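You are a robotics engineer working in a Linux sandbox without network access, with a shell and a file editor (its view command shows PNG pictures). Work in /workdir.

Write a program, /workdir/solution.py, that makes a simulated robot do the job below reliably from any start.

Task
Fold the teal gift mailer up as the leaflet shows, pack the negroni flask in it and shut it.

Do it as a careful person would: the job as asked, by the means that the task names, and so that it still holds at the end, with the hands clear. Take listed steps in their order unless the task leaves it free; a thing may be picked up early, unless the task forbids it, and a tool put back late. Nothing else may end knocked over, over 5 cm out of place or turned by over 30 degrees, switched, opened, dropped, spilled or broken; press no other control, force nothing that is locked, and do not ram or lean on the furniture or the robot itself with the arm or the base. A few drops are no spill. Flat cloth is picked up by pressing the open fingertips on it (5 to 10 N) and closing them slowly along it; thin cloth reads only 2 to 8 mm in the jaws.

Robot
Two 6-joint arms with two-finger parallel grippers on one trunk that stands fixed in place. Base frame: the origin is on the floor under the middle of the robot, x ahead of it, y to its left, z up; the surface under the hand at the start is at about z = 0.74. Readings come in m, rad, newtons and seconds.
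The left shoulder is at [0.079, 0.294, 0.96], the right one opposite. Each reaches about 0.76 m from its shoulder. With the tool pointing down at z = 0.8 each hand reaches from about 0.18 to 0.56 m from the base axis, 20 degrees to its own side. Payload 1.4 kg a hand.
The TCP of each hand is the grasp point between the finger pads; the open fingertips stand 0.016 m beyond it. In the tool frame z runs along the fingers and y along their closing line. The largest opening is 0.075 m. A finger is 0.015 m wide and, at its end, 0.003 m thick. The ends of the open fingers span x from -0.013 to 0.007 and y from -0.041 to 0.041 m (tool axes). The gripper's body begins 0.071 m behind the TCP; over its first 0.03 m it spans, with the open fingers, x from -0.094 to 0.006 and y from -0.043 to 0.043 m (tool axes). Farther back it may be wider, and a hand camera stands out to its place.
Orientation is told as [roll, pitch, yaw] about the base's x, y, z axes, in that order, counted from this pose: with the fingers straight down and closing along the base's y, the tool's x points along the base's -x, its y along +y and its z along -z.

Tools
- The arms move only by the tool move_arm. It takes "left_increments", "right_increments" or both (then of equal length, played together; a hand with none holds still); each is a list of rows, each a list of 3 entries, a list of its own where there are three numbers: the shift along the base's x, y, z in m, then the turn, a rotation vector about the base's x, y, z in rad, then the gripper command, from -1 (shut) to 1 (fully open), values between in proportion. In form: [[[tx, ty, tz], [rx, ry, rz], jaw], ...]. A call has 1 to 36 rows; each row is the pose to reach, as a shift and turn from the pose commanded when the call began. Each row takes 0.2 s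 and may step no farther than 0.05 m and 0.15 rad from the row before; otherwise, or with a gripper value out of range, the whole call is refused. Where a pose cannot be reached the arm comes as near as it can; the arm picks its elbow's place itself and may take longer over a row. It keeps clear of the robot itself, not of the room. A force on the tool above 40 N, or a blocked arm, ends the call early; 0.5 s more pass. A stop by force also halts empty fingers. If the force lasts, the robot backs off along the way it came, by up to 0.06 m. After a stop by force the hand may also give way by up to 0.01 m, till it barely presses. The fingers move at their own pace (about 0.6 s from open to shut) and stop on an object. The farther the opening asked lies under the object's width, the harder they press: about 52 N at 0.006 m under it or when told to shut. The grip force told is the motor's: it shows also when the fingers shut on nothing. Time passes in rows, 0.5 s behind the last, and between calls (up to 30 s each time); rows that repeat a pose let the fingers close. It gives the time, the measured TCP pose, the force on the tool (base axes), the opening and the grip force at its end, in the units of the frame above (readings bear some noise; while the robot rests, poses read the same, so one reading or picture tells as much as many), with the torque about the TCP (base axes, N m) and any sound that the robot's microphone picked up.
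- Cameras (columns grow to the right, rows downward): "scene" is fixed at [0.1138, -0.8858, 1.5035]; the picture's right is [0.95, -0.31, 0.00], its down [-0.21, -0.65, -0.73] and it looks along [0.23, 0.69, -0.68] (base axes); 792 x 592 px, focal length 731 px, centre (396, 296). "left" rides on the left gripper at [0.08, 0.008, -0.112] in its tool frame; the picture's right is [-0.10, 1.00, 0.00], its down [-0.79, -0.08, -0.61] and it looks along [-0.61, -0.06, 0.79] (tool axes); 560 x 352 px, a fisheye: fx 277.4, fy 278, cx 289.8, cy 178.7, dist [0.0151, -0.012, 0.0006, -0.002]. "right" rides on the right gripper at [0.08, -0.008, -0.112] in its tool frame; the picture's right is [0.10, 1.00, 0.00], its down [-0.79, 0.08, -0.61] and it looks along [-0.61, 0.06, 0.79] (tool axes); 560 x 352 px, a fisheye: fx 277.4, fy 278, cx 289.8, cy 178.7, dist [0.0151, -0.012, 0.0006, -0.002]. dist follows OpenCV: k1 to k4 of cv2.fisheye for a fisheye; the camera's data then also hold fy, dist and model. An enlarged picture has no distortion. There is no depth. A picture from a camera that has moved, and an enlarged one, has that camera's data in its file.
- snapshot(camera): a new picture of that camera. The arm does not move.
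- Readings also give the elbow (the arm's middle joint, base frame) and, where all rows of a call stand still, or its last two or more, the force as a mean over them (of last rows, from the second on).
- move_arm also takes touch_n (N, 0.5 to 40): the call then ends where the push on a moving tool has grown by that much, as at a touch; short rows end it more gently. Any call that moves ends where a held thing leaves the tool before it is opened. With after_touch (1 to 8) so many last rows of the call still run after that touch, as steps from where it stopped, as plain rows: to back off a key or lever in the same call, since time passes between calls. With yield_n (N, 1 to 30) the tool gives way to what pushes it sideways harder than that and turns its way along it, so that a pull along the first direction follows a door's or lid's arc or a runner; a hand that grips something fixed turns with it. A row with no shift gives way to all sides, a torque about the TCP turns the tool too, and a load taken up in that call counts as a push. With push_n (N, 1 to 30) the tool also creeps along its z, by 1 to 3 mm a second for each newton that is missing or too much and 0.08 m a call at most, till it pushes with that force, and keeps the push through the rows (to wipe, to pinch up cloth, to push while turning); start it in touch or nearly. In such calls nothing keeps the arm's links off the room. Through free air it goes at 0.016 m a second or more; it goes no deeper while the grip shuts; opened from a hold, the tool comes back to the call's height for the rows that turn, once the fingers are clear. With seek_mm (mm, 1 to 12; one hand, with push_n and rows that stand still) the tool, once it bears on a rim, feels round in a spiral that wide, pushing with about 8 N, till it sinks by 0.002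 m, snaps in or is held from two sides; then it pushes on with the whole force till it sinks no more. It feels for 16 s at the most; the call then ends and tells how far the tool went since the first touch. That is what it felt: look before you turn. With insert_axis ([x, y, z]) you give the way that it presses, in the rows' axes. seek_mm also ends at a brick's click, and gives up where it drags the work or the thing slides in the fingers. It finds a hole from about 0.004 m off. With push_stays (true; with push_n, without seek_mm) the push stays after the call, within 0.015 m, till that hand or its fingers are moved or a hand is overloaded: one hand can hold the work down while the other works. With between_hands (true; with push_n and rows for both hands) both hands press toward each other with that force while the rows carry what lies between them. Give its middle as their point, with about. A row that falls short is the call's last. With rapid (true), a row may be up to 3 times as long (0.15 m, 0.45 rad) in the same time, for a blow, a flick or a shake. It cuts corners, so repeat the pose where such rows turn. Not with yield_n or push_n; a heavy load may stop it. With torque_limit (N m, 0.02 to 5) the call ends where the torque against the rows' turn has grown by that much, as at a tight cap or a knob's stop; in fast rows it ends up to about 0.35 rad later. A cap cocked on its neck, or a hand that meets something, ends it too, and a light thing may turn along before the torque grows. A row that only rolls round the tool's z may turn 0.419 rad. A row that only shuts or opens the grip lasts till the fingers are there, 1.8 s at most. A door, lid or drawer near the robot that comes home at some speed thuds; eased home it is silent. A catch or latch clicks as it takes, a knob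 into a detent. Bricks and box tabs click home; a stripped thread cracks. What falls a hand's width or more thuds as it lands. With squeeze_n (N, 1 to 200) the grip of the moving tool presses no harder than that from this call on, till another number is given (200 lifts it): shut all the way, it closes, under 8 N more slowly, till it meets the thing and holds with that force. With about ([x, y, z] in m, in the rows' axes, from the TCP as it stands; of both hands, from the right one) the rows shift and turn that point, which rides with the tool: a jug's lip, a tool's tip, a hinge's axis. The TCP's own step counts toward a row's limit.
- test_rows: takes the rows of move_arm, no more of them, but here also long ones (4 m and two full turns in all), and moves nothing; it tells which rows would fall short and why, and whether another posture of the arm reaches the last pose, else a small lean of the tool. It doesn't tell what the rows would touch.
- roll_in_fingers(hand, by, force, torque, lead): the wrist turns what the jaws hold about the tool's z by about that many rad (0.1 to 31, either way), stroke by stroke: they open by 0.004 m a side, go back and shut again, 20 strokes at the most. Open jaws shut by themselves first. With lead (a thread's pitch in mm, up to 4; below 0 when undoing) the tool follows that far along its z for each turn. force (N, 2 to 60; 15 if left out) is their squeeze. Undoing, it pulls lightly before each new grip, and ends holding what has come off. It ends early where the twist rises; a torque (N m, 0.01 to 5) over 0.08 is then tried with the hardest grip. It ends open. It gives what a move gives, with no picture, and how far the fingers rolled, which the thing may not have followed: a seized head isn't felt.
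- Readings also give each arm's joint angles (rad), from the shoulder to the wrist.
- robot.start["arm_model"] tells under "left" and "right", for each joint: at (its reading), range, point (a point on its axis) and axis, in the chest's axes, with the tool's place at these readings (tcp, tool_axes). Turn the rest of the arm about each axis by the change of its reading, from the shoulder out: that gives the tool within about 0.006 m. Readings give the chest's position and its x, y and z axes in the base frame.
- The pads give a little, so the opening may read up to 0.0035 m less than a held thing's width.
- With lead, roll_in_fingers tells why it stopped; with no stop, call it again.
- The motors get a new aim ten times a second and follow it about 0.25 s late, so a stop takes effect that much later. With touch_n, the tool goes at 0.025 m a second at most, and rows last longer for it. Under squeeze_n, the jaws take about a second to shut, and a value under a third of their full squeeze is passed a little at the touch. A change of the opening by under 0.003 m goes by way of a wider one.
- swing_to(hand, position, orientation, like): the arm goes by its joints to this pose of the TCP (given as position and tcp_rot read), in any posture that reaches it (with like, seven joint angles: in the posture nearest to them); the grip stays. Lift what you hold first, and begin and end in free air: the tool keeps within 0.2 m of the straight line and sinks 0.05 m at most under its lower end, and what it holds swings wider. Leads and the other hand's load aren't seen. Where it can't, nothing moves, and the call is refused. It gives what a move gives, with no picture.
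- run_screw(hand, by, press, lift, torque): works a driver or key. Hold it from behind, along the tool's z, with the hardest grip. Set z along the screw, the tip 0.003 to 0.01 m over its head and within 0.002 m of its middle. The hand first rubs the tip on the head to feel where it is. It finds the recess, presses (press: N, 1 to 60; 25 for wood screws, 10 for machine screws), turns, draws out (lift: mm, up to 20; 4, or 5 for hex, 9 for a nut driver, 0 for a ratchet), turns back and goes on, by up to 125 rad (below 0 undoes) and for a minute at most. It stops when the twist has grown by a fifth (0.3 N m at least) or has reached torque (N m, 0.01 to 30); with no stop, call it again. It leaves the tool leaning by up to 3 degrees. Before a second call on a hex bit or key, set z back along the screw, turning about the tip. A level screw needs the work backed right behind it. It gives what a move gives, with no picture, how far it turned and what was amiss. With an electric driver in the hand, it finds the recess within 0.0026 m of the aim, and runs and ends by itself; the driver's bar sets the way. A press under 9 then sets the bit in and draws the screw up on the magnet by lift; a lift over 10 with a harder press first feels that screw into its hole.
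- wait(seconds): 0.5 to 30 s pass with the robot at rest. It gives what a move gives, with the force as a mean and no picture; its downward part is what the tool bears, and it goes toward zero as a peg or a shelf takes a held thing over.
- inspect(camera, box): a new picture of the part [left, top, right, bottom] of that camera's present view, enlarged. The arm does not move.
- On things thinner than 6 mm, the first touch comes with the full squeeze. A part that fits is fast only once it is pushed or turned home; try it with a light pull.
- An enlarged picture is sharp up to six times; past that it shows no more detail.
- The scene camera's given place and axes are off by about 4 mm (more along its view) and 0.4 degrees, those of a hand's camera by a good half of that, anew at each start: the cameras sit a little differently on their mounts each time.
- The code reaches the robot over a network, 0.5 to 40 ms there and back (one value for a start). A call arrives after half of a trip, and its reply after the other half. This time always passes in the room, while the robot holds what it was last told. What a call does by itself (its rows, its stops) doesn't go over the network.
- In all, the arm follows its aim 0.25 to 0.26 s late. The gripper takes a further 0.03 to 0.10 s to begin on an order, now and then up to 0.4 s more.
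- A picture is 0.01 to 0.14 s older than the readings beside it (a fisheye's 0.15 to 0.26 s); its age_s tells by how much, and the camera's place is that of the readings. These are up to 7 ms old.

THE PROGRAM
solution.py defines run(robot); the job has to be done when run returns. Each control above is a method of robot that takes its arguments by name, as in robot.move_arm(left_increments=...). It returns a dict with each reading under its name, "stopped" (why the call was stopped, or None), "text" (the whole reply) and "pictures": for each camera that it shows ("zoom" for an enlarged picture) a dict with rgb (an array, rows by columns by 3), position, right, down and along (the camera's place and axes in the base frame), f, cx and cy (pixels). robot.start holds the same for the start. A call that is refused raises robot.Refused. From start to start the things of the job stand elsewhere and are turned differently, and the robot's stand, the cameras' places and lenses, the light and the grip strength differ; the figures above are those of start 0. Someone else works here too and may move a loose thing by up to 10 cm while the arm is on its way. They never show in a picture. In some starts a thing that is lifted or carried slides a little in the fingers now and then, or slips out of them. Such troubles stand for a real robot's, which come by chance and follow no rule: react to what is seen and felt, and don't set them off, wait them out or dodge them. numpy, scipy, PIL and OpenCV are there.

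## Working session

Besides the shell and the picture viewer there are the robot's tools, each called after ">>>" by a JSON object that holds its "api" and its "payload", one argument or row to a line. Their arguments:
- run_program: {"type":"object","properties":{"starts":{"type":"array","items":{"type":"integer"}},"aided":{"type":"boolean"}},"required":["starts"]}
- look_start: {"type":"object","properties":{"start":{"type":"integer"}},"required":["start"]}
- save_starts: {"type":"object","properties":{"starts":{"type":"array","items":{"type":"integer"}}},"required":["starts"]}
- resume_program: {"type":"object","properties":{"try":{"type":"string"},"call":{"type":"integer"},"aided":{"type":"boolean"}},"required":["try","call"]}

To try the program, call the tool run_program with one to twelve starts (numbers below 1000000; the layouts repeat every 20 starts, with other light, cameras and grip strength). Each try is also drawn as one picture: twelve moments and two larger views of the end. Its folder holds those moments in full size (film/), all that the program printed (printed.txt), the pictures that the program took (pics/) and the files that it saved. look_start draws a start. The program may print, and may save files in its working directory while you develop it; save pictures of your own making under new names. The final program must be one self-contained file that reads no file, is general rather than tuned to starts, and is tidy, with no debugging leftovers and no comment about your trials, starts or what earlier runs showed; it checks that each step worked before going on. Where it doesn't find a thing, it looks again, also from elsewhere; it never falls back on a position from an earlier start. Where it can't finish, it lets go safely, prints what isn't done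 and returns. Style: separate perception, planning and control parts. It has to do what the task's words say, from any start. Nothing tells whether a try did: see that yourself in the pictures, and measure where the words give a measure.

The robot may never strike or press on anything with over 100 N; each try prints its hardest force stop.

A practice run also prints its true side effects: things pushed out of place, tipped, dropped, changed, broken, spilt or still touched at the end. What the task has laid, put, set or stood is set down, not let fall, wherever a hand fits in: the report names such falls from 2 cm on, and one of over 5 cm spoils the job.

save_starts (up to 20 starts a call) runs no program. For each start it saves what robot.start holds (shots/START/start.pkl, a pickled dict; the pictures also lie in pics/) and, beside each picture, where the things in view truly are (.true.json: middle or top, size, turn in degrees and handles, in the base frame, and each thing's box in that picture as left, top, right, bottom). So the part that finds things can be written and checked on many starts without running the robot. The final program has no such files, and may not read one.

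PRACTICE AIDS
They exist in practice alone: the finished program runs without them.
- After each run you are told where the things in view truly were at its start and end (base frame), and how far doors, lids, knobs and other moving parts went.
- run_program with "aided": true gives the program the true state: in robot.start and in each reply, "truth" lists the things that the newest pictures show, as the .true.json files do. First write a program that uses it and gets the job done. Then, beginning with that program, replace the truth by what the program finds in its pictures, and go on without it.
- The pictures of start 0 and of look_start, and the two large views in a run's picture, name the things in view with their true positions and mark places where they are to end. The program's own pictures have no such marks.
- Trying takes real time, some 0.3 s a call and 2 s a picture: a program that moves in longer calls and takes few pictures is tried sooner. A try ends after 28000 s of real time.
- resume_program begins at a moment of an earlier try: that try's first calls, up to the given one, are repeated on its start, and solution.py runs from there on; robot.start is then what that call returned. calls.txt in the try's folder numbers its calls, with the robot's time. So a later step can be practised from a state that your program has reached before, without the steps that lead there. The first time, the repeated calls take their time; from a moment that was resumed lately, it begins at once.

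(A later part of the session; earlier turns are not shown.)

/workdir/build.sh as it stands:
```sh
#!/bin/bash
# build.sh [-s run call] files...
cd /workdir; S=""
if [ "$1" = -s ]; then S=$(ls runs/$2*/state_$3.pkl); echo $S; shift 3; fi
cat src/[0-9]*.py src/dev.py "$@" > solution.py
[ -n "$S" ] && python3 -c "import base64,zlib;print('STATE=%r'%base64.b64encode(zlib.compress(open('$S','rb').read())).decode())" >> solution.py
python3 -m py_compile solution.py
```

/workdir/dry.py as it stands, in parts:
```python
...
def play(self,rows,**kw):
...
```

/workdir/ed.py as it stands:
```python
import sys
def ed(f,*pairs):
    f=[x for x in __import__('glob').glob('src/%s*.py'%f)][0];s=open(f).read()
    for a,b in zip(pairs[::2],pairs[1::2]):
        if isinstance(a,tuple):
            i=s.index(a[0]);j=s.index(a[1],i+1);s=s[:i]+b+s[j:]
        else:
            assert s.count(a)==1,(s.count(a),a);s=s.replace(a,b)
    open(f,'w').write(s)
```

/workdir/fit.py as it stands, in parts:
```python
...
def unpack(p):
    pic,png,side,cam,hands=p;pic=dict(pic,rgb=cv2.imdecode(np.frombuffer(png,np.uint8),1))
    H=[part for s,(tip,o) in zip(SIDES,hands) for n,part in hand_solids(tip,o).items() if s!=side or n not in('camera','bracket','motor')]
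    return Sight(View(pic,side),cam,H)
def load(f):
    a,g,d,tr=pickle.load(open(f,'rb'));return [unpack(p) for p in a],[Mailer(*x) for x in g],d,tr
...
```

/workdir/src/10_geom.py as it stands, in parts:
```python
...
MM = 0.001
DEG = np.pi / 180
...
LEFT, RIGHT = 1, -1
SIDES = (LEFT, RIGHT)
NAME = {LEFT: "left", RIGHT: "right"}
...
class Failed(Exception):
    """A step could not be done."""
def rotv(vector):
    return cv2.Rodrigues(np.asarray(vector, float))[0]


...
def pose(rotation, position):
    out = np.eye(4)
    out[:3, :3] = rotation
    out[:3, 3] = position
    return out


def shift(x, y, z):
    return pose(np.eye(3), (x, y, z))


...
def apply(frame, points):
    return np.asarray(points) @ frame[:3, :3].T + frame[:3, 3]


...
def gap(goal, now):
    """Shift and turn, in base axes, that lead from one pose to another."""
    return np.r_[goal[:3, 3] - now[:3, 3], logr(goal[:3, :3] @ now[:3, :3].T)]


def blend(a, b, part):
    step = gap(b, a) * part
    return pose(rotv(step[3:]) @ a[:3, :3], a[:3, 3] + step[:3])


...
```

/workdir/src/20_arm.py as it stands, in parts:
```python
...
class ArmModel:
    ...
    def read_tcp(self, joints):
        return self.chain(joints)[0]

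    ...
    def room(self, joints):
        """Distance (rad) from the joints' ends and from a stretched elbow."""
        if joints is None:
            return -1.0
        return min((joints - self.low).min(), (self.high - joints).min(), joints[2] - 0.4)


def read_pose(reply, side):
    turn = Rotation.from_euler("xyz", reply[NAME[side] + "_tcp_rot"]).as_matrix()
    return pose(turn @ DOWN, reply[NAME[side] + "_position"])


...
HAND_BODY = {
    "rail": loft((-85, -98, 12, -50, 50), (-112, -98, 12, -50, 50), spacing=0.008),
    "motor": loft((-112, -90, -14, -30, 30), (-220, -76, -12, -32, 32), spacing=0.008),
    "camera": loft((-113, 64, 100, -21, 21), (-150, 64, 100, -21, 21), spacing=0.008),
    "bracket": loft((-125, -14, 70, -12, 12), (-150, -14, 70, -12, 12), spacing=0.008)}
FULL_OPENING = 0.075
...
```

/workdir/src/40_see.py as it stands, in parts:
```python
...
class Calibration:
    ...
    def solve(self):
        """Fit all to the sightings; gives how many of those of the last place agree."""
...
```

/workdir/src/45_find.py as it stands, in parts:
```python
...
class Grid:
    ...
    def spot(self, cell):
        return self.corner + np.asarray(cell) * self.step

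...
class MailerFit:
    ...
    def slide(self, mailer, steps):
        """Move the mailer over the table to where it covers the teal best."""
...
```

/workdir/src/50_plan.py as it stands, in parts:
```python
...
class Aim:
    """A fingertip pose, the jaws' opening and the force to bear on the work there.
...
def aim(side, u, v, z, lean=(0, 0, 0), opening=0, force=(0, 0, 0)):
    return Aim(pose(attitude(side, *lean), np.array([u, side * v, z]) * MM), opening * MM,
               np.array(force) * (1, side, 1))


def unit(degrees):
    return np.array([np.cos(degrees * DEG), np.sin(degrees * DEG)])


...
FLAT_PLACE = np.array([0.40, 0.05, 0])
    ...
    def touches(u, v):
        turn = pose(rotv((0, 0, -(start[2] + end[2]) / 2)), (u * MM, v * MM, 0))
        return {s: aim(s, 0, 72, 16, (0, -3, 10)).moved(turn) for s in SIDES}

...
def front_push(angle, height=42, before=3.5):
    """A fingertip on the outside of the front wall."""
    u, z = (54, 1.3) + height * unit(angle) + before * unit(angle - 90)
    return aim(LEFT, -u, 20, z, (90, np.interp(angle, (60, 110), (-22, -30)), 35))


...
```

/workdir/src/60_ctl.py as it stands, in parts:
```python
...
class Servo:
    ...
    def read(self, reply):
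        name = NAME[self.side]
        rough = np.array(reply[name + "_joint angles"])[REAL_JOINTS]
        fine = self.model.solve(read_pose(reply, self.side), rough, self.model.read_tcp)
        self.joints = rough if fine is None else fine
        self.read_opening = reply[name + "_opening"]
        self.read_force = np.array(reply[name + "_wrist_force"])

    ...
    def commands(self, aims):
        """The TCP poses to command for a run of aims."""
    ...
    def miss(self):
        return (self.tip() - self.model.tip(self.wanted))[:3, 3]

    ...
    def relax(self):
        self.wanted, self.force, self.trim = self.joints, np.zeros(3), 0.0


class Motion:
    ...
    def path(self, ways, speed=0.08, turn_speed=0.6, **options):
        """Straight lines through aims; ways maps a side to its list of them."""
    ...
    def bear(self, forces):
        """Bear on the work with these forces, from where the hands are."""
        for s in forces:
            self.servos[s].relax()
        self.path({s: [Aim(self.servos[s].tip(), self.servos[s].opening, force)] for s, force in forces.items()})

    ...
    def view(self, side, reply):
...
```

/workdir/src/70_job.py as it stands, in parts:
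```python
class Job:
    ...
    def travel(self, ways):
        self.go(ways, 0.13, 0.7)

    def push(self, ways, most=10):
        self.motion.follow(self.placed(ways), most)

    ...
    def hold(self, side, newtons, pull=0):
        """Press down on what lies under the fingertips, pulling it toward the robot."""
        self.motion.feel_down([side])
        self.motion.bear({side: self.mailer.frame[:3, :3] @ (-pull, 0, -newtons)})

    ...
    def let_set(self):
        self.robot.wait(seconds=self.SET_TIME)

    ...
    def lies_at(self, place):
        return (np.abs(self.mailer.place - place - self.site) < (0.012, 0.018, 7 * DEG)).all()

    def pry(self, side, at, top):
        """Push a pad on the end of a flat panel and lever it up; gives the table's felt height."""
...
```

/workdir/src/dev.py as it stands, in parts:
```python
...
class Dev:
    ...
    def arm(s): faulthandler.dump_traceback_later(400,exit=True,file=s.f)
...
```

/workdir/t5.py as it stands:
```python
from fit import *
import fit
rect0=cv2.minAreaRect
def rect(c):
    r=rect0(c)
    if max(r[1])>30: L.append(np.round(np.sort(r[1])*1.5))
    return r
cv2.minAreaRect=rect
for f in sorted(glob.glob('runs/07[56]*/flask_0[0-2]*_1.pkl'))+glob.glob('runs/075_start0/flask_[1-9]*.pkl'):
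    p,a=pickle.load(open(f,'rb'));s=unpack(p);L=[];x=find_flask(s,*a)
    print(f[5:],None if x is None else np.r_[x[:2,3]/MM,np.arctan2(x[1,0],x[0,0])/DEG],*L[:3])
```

```bash
cd /workdir && python3 - <<'E'
from ed import ed
ed('45',("    count, labels = cv2.connectedComponents(cv2.dilate(np.uint8(red)","        width, length ="),"""    patches = []
    for bridge in (25, 45):
        count, labels = cv2.connectedComponents(cv2.dilate(np.uint8(red), np.ones((bridge, bridge), np.uint8)))
        patches += [np.float32(np.argwhere(red & (labels == label))[:, ::-1]) for label in range(1, count)]
    best, found = 0.0008 / grid.step ** 2, None
    for cells in patches:
        middle, size, angle = cv2.minAreaRect(cells)
""","if 0.036 < width < 0.085 and 0.068 < length < 0.13","if len(cells) > best and 0.04 < width < 0.075 and 0.078 < length < 0.13")
E
./build.sh; python3 t5.py | grep -E 'None|start19|start3'; python3 - <<'E'
from fit import *
ims=[]
for f in ['076_start19/flask_011_1','076_start19/flask_014_1','076_start0/flask_009_1','076_start3/flask_023_1','076_start10/flask_009_1','075_start0/flask_365_1']:
    p,a=pickle.load(open('runs/'+f+'.pkl','rb'));s=unpack(p);r,g,b=np.moveaxis(s.view.rgb,2,0)
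    red = (r > 1.8 * g + 8) & (g < 2.2 * b + 10);gold=(g > 1.7 * b + 6) & (r < 1.8 * g) & (r > 0.8 * g)
    im=np.uint8(s.view.rgb);m=im//3;m[red]=(255,0,0);m[gold]=(255,255,0);ims.append(np.hstack([im,m])[:200])
cv2.imwrite('pics/m.png',np.vstack(ims)[...,::-1])
E
```

```text
075_start10/flask_006_1.pkl None
075_start3/flask_006_1.pkl None
075_start3/flask_009_1.pkl [428.1 246.4  53.1] [49. 92.] [49. 92.]
075_start3/flask_016_1.pkl [394.  438.5  -0. ] [48. 93.] [48. 93.]
076_start0/flask_009_1.pkl None [48. 98.] [48. 98.]
076_start10/flask_009_1.pkl None
076_start19/flask_009_1.pkl [624.4  17.4 133.8] [ 55. 110.] [ 55. 110.]
076_start19/flask_011_1.pkl None [50. 55.] [50. 55.]
076_start19/flask_014_1.pkl None [46. 46.] [46. 46.]
076_start19/flask_017_1.pkl [622.4  18.9 135. ] [ 48. 104.] [ 48. 104.]
076_start19/flask_019_1.pkl None [50. 55.] [50. 55.]
076_start19/flask_022_1.pkl None [47. 47.] [47. 47.]
076_start19/flask_025_1.pkl [622.3  18.6 132.3] [ 49. 104.] [ 49. 104.]
076_start19/flask_027_1.pkl None [50. 55.] [50. 55.]
076_start3/flask_009_1.pkl [423.7 246.4  53.4] [50. 92.] [50. 92.]
076_start3/flask_011_1.pkl [427.3 243.4  52.9] [48. 92.] [48. 92.]
076_start3/flask_023_1.pkl [337.1 436.4   1.4] [22. 50.] [28. 48.] [48. 93.]
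076_start3/flask_026_1.pkl None
076_start3/flask_028_1.pkl [337.  435.5  -0. ] [24. 49.] [27. 48.] [48. 93.]
076_start7/flask_009_1.pkl None
076_start7/flask_021_1.pkl None
```

View /workdir/pics/m.png

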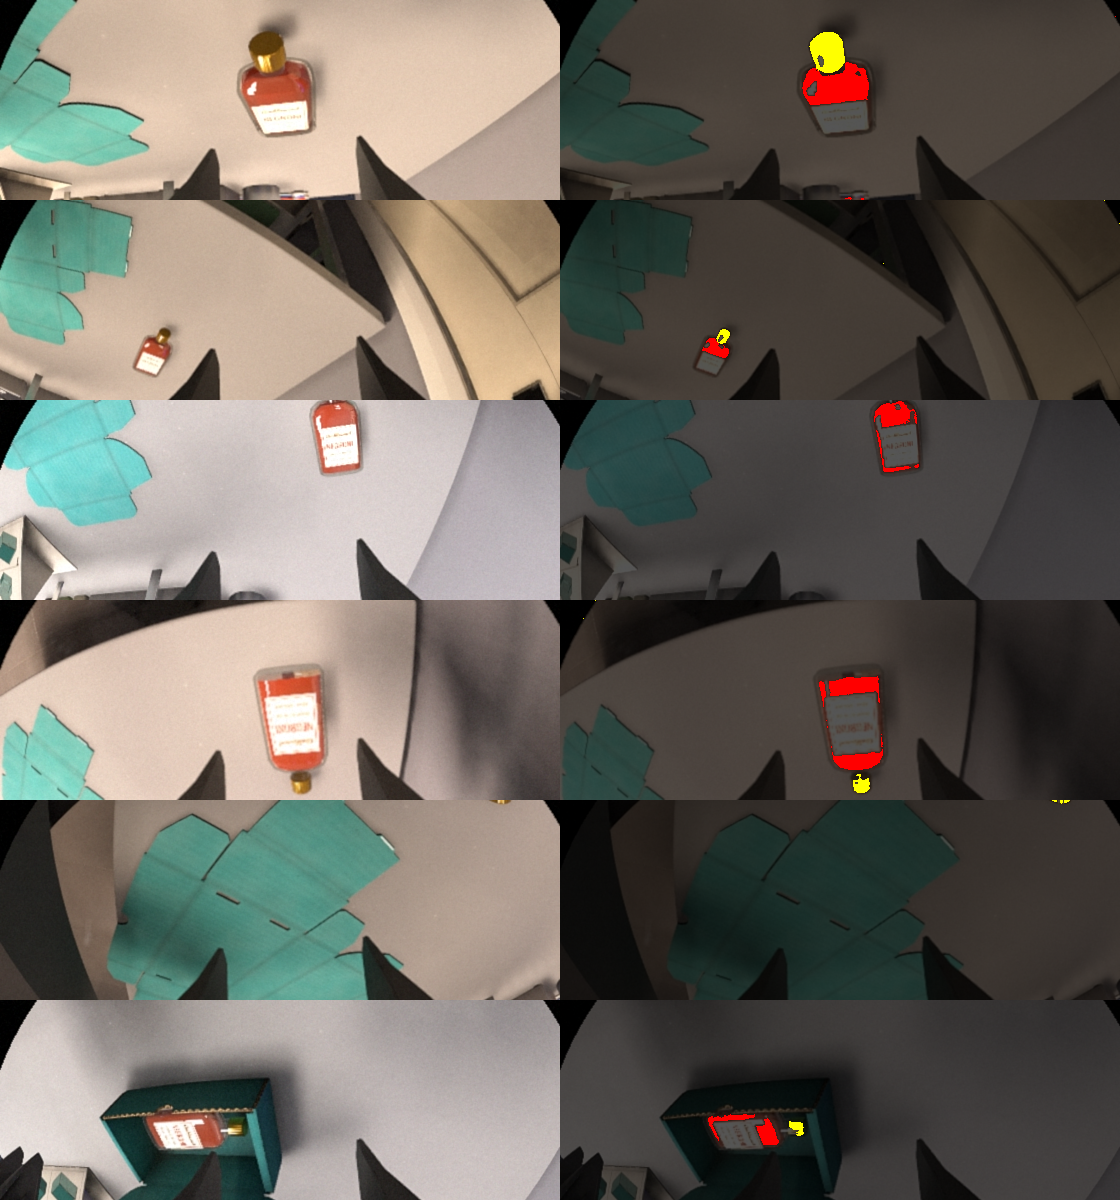

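```bash
cd /workdir && python3 - <<'E'
from ed import ed
ed('45',("    best, found = 0.0008 / grid.step ** 2, None","class Table"),'''    patches = sorted((np.float32(grid.spot(cells)) for cells in patches if len(cells) > 0.0008 / grid.step ** 2),
                     key=len, reverse=True)
    for measure in (flask_by_body, flask_by_cap):
        for patch in patches:
            place = measure(patch, gold)
            if place is not None:
                return ground @ pose(rotv((0, 0, place[2])), (*place[:2], 0))
    return None


''',"def find_flask(",'''def flask_by_body(red, gold):
    """The flask's place from red points that span its whole body, or None."""
    middle, size, angle = cv2.minAreaRect(red / np.float32(MM))
    if not (40 < min(size) < 75 and 78 < max(size) < 130):
        return None
    middle, yaw = np.array(middle) * MM, (angle + 90 * (size[1] > size[0])) * DEG
    along, across = ((gold - middle) @ rotv((0, 0, yaw))[:2, :2]).T
    vote = np.sign(along[(np.abs(np.abs(along) - 0.068) < 0.018) & (np.abs(across) < 0.025)]).sum()
    return (*middle, yaw + np.pi * (vote < 0)) if abs(vote) > 25 else None


def flask_by_cap(red, gold):
    """The flask's place from its cap and its red shoulder, which is all that a slanting view may show."""
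    shoulder = red.mean(0)
    cap = gold[np.linalg.norm(gold - shoulder, axis=1) < 0.08]
    if len(cap) < 100 or np.linalg.norm(red - shoulder, axis=1).max() > 0.045 or cap.std(0).max() > 0.018:
        return None
    way = cap.mean(0) - shoulder
    return *(shoulder + way / 2 - 0.049 * way / np.linalg.norm(way)), np.arctan2(way[1], way[0])


def find_flask(''')
ed('60',"""                for s in rows:
                    self.servos[s].command = read_pose(self.reply, s)
""","""                for s in SIDES if "now the measured" in text else rows:
                    self.servos[s].command = read_pose(self.reply, s)
""","""                    for s in rows:
                        self.servos[s].relax()
""","""                    for servo in self.servos.values():
                        servo.relax()
""")
E
./build.sh; python3 t5.py | grep -E 'start19'; grep -h '!!' runs/0[5-7]*/dev.txt | cut -d' ' -f5- | sed 's/[0-9.]\+/N/g' | sort | uniq -c | sort -rn | cut -c1-330 | head -14
```

```text
076_start19/flask_009_1.pkl [624.4  17.4 133.8] [ 82. 166.]
076_start19/flask_011_1.pkl [624.7  14.9 134.4] [75. 83.] [75. 83.]
076_start19/flask_014_1.pkl [625.7  18.3 135. ] [68. 68.] [68. 68.]
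076_start19/flask_017_1.pkl [622.4  18.9 135. ] [ 72. 156.]
076_start19/flask_019_1.pkl [623.9  14.5 134.5] [75. 83.] [75. 83.]
076_start19/flask_022_1.pkl [624.2  16.8 133.7] [70. 70.] [70. 70.]
076_start19/flask_025_1.pkl [622.3  18.6 132.3] [ 73. 156.]
076_start19/flask_027_1.pkl [623.2  14.4 134.5] [75. 83.] [75. 83.]
      7 move_arm ['stopped in row N (right hand): the force on the tool passed its limit at N N (the readings are from after the stop); the commanded pose is now the measured one']
      6 move_arm ["left hand out of reach, approached as far as the arm can: row N (row N: the arm would meet the robot's body; short by N m and N rad)"]
      4 move_arm ['stopped in row N (right hand): the held thing left the tool; the commanded pose is now the measured one']
      4 move_arm ['heard: click, click']
      3 move_arm ['stopped in row N (left hand): the force on the tool passed its limit at N N (the readings are from after the stop); the commanded pose is now the measured one']
      1 move_arm ['the right forearm leant on something, up to N N']
      1 move_arm ['stopped in row N (left hand): the held thing left the tool; the commanded pose is now the measured one']
      1 move_arm ['left hand out of reach, approached as far as the arm can: row N (row N: the arm would meet the other arm; short by N m and N rad)', 'right hand out of reach, approached as far as the arm can: row N (row N: the arm would meet the other arm; short by N m and N rad)', 'the right forearm leant on something, up to 
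```

```bash
cd /workdir && python3 - <<'E'
from ed import ed
ed('60',("    def play(self","    def path("),'''    def play(self, rows, carrying=False, **options):
        """Run one aim a row; rows maps a side to its aims, with their joints solved."""
        steps, sides, slips = self.steps(rows), list(rows), 0
        while steps:
            chunk = steps[:36]
            self.reply = self.robot.move_arm(**{NAME[s] + "_increments": self.increments(s, chunk) for s in sides},
                                             **options)
            done, text = len(chunk), self.reply["text"]
            self.clicks += text.count("click")
            for s, servo in self.servos.items():
                servo.read(self.reply)
                servo.command = chunk[-1][s][0]
                if self.reply["stopped"] or NAME[s] + " hand out of reach" in text:
                    servo.command = read_pose(self.reply, s)
            if self.reply["stopped"] or "out of reach" in text:
                row = re.search(r"stopped in row (\\d+).*left the tool", text)
                if carrying or not row or slips > 5:
                    for servo in self.servos.values():
                        servo.relax()
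                    raise Failed("an arm was stopped on its way")
                done, sides, slips = int(row[1]) - 1, SIDES, slips + 1
            steps = steps[done:]

    def steps(self, rows):
        """For each row, each hand's command and opening; long rows are split."""
        count = max(len(aims) for aims in rows.values())
        poses = {s: [servo.command] * (count + 1) for s, servo in self.servos.items()}
        openings = {s: [servo.opening] * count for s, servo in self.servos.items()}
        for s, aims in rows.items():
            aims = aims + aims[-1:] * (count - len(aims))
            poses[s][1:], openings[s] = self.servos[s].commands(aims), [aim.opening for aim in aims]
        steps = []
        for i in range(count):
            gaps = np.array([gap(poses[s][i + 1], poses[s][i]) for s in SIDES])
            parts = 1 + int(max(np.linalg.norm(gaps[:, :3], axis=1).max() / 0.049,
                                np.linalg.norm(gaps[:, 3:], axis=1).max() / 0.148))
            steps += [{s: (blend(poses[s][i], poses[s][i + 1], (k + 1) / parts), openings[s][i]) for s in SIDES}
                      for k in range(parts)]
        return steps

    def increments(self, side, steps):
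        moves = [(gap(step[side][0], self.servos[side].command), step[side][1]) for step in steps]
        return [[move[:3].tolist(), move[3:].tolist(), float(np.clip(2 * opening / FULL_OPENING - 1, -1, 1))]
                for move, opening in moves]

''','''        """Update friction and bias from where a move through free air came to rest."""
''','''        """Update friction and bias from where a move through free air came to rest.

        A wide miss without a load means that a stop has shifted the robot's command.
        """
        if np.linalg.norm(self.miss()) > 0.008:
            if np.linalg.norm(self.read_force) < 8:
                self.command = self.model.read_tcp(self.sent + self.joints - self.wanted)
            return
''',"[0.0025] * 9","[0.003] * 8")
ed('70',("        for before, frame in zip(frames, frames[1:]):","        self.motion.bear({s: (0, 0, -3)"),'''        for frame in frames[1:]:
            self.motion.slide({s: frame @ touches[s].tip for s in SIDES}, 9, 0.0045 if frame is frames[-1] else 0.02)
''',"        for _ in range(self.TRIES + 1):\n            middle","        for attempt in range(self.TRIES + 2):\n            middle",
"(np.abs(self.mailer.place - FLAT_PLACE - self.site) < (0.012, 0.018, 5 * DEG)).all()","self.lies_at(FLAT_PLACE, 0.8 + 0.15 * attempt)",
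("    def lies_at","    def pry("),'''    def lies_at(self, place, slack=1.0):
        return (np.abs(self.mailer.place - place - self.site) / slack < (0.012, 0.018, 7 * DEG)).all()

''',("        pull = 3 * way","        self.servos[LEFT].relax()"),"        self.motion.slide({LEFT: shift(*way) @ self.servos[LEFT].tip()}, 6, 0.02)\n",
"        for _ in range(self.TRIES + 1):\n            if self.flask","        for _ in range(self.TRIES + 2):\n            if self.flask",
("            self.hold(RIGHT, 15, 4)","            self.let_set()"),'''            self.hold(RIGHT, 14, 5)
            self.travel({LEFT: [aim(LEFT, -92, 30, 65, (90, -20, 35)), front_push(52, 44, 4)]})
            self.push({LEFT: [front_push(angle, 44, newtons=newtons)
                              for angle, newtons in ((78, 0), (100, 3), (120, 6), (136, 8))]}, 6)
            self.motion.bear({LEFT: self.mailer.frame[:3, :3] @ (11, 0, -14)})
''')
ed('60',"    def swing(self, goals):",'''    def slide(self, tips, newtons, near):
        """Bear down and draw the work along, pulling harder until the fingertips are near these poses."""
        pulls = {s: np.zeros(3) for s in tips}
        for most in (5.5, 9, 11, 12):
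            behind = {s: (tip - self.servos[s].tip())[:3, 3] for s, tip in tips.items()}
            if all(np.linalg.norm(way[:2]) < near for way in behind.values()):
                return
            for s, way in behind.items():
                pulls[s][:2] += way[:2] / 0.0035
                pulls[s] *= min(1, most / (np.linalg.norm(pulls[s]) + 1e-9))
            self.path({s: [Aim(shift(0, 0, -behind[s][2]) @ tip, 0, pulls[s] - (0, 0, newtons))]
                       for s, tip in tips.items()})

    def swing(self, goals):''')
ed('50',("def front_push(","def front_grip"),'''def front_push(angle, height=42, before=3.5, newtons=0):
    """A fingertip on the outside of the front wall."""
    u, z = (54, 1.3) + height * unit(angle) + before * unit(angle - 90)
    ahead, down = newtons * unit(angle - 90)
    return aim(LEFT, -u, 20, z, (90, np.interp(angle, (60, 110), (-22, -30)), 35), 0, (ahead, 0, -down))


''',("def leeway(","# Where the arms"),'''TRUNK_FRONT = 0.165
FOLDED_ELBOW = 165 * DEG


def leeway(arm, aims):
    """The least room that the joints keep along a run of aims in the base frame; below 0 at the trunk."""
    if any(apply(goal.tip, part.corners)[:, 0].min() < TRUNK_FRONT for goal in aims for part in HAND_BODY.values()):
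        return -1.0
    joints, least = None, np.inf
    for a, b in zip(aims[:1] + aims, aims):
        for part in (0.25, 0.5, 0.75, 1):
            joints = arm.solve(blend(a.tip, b.tip, part), joints)
            if arm.room(joints) < 0:
                return -1.0
            least = min(least, arm.room(joints), FOLDED_ELBOW - joints[2])
    return least


''',"(0, -10, 10, -20, 20, -30, -40)","(0, -10, 10, -20, 20, -30, 30, -40)")
E
./build.sh; for k in 7 19 0; do timeout 300 python3 dry.py $k 0 1 | tail -3; done; ./build.sh src/z.py
```

```text
  take pitch 0 roll 0
dry done 7 11 19 [ 0. -0.  0.] [300. 440.] 0 [(-176, -173)]
  take pitch -40 roll 0
dry done 19 11 21 [ 10. -40.   0.] [640. 280.] 180 [(132, -118)]
  take pitch 0 roll 0
dry done 0 11 17 [ 0. -0.  0.] [480. 420.] 180 [(91, 497)]
```

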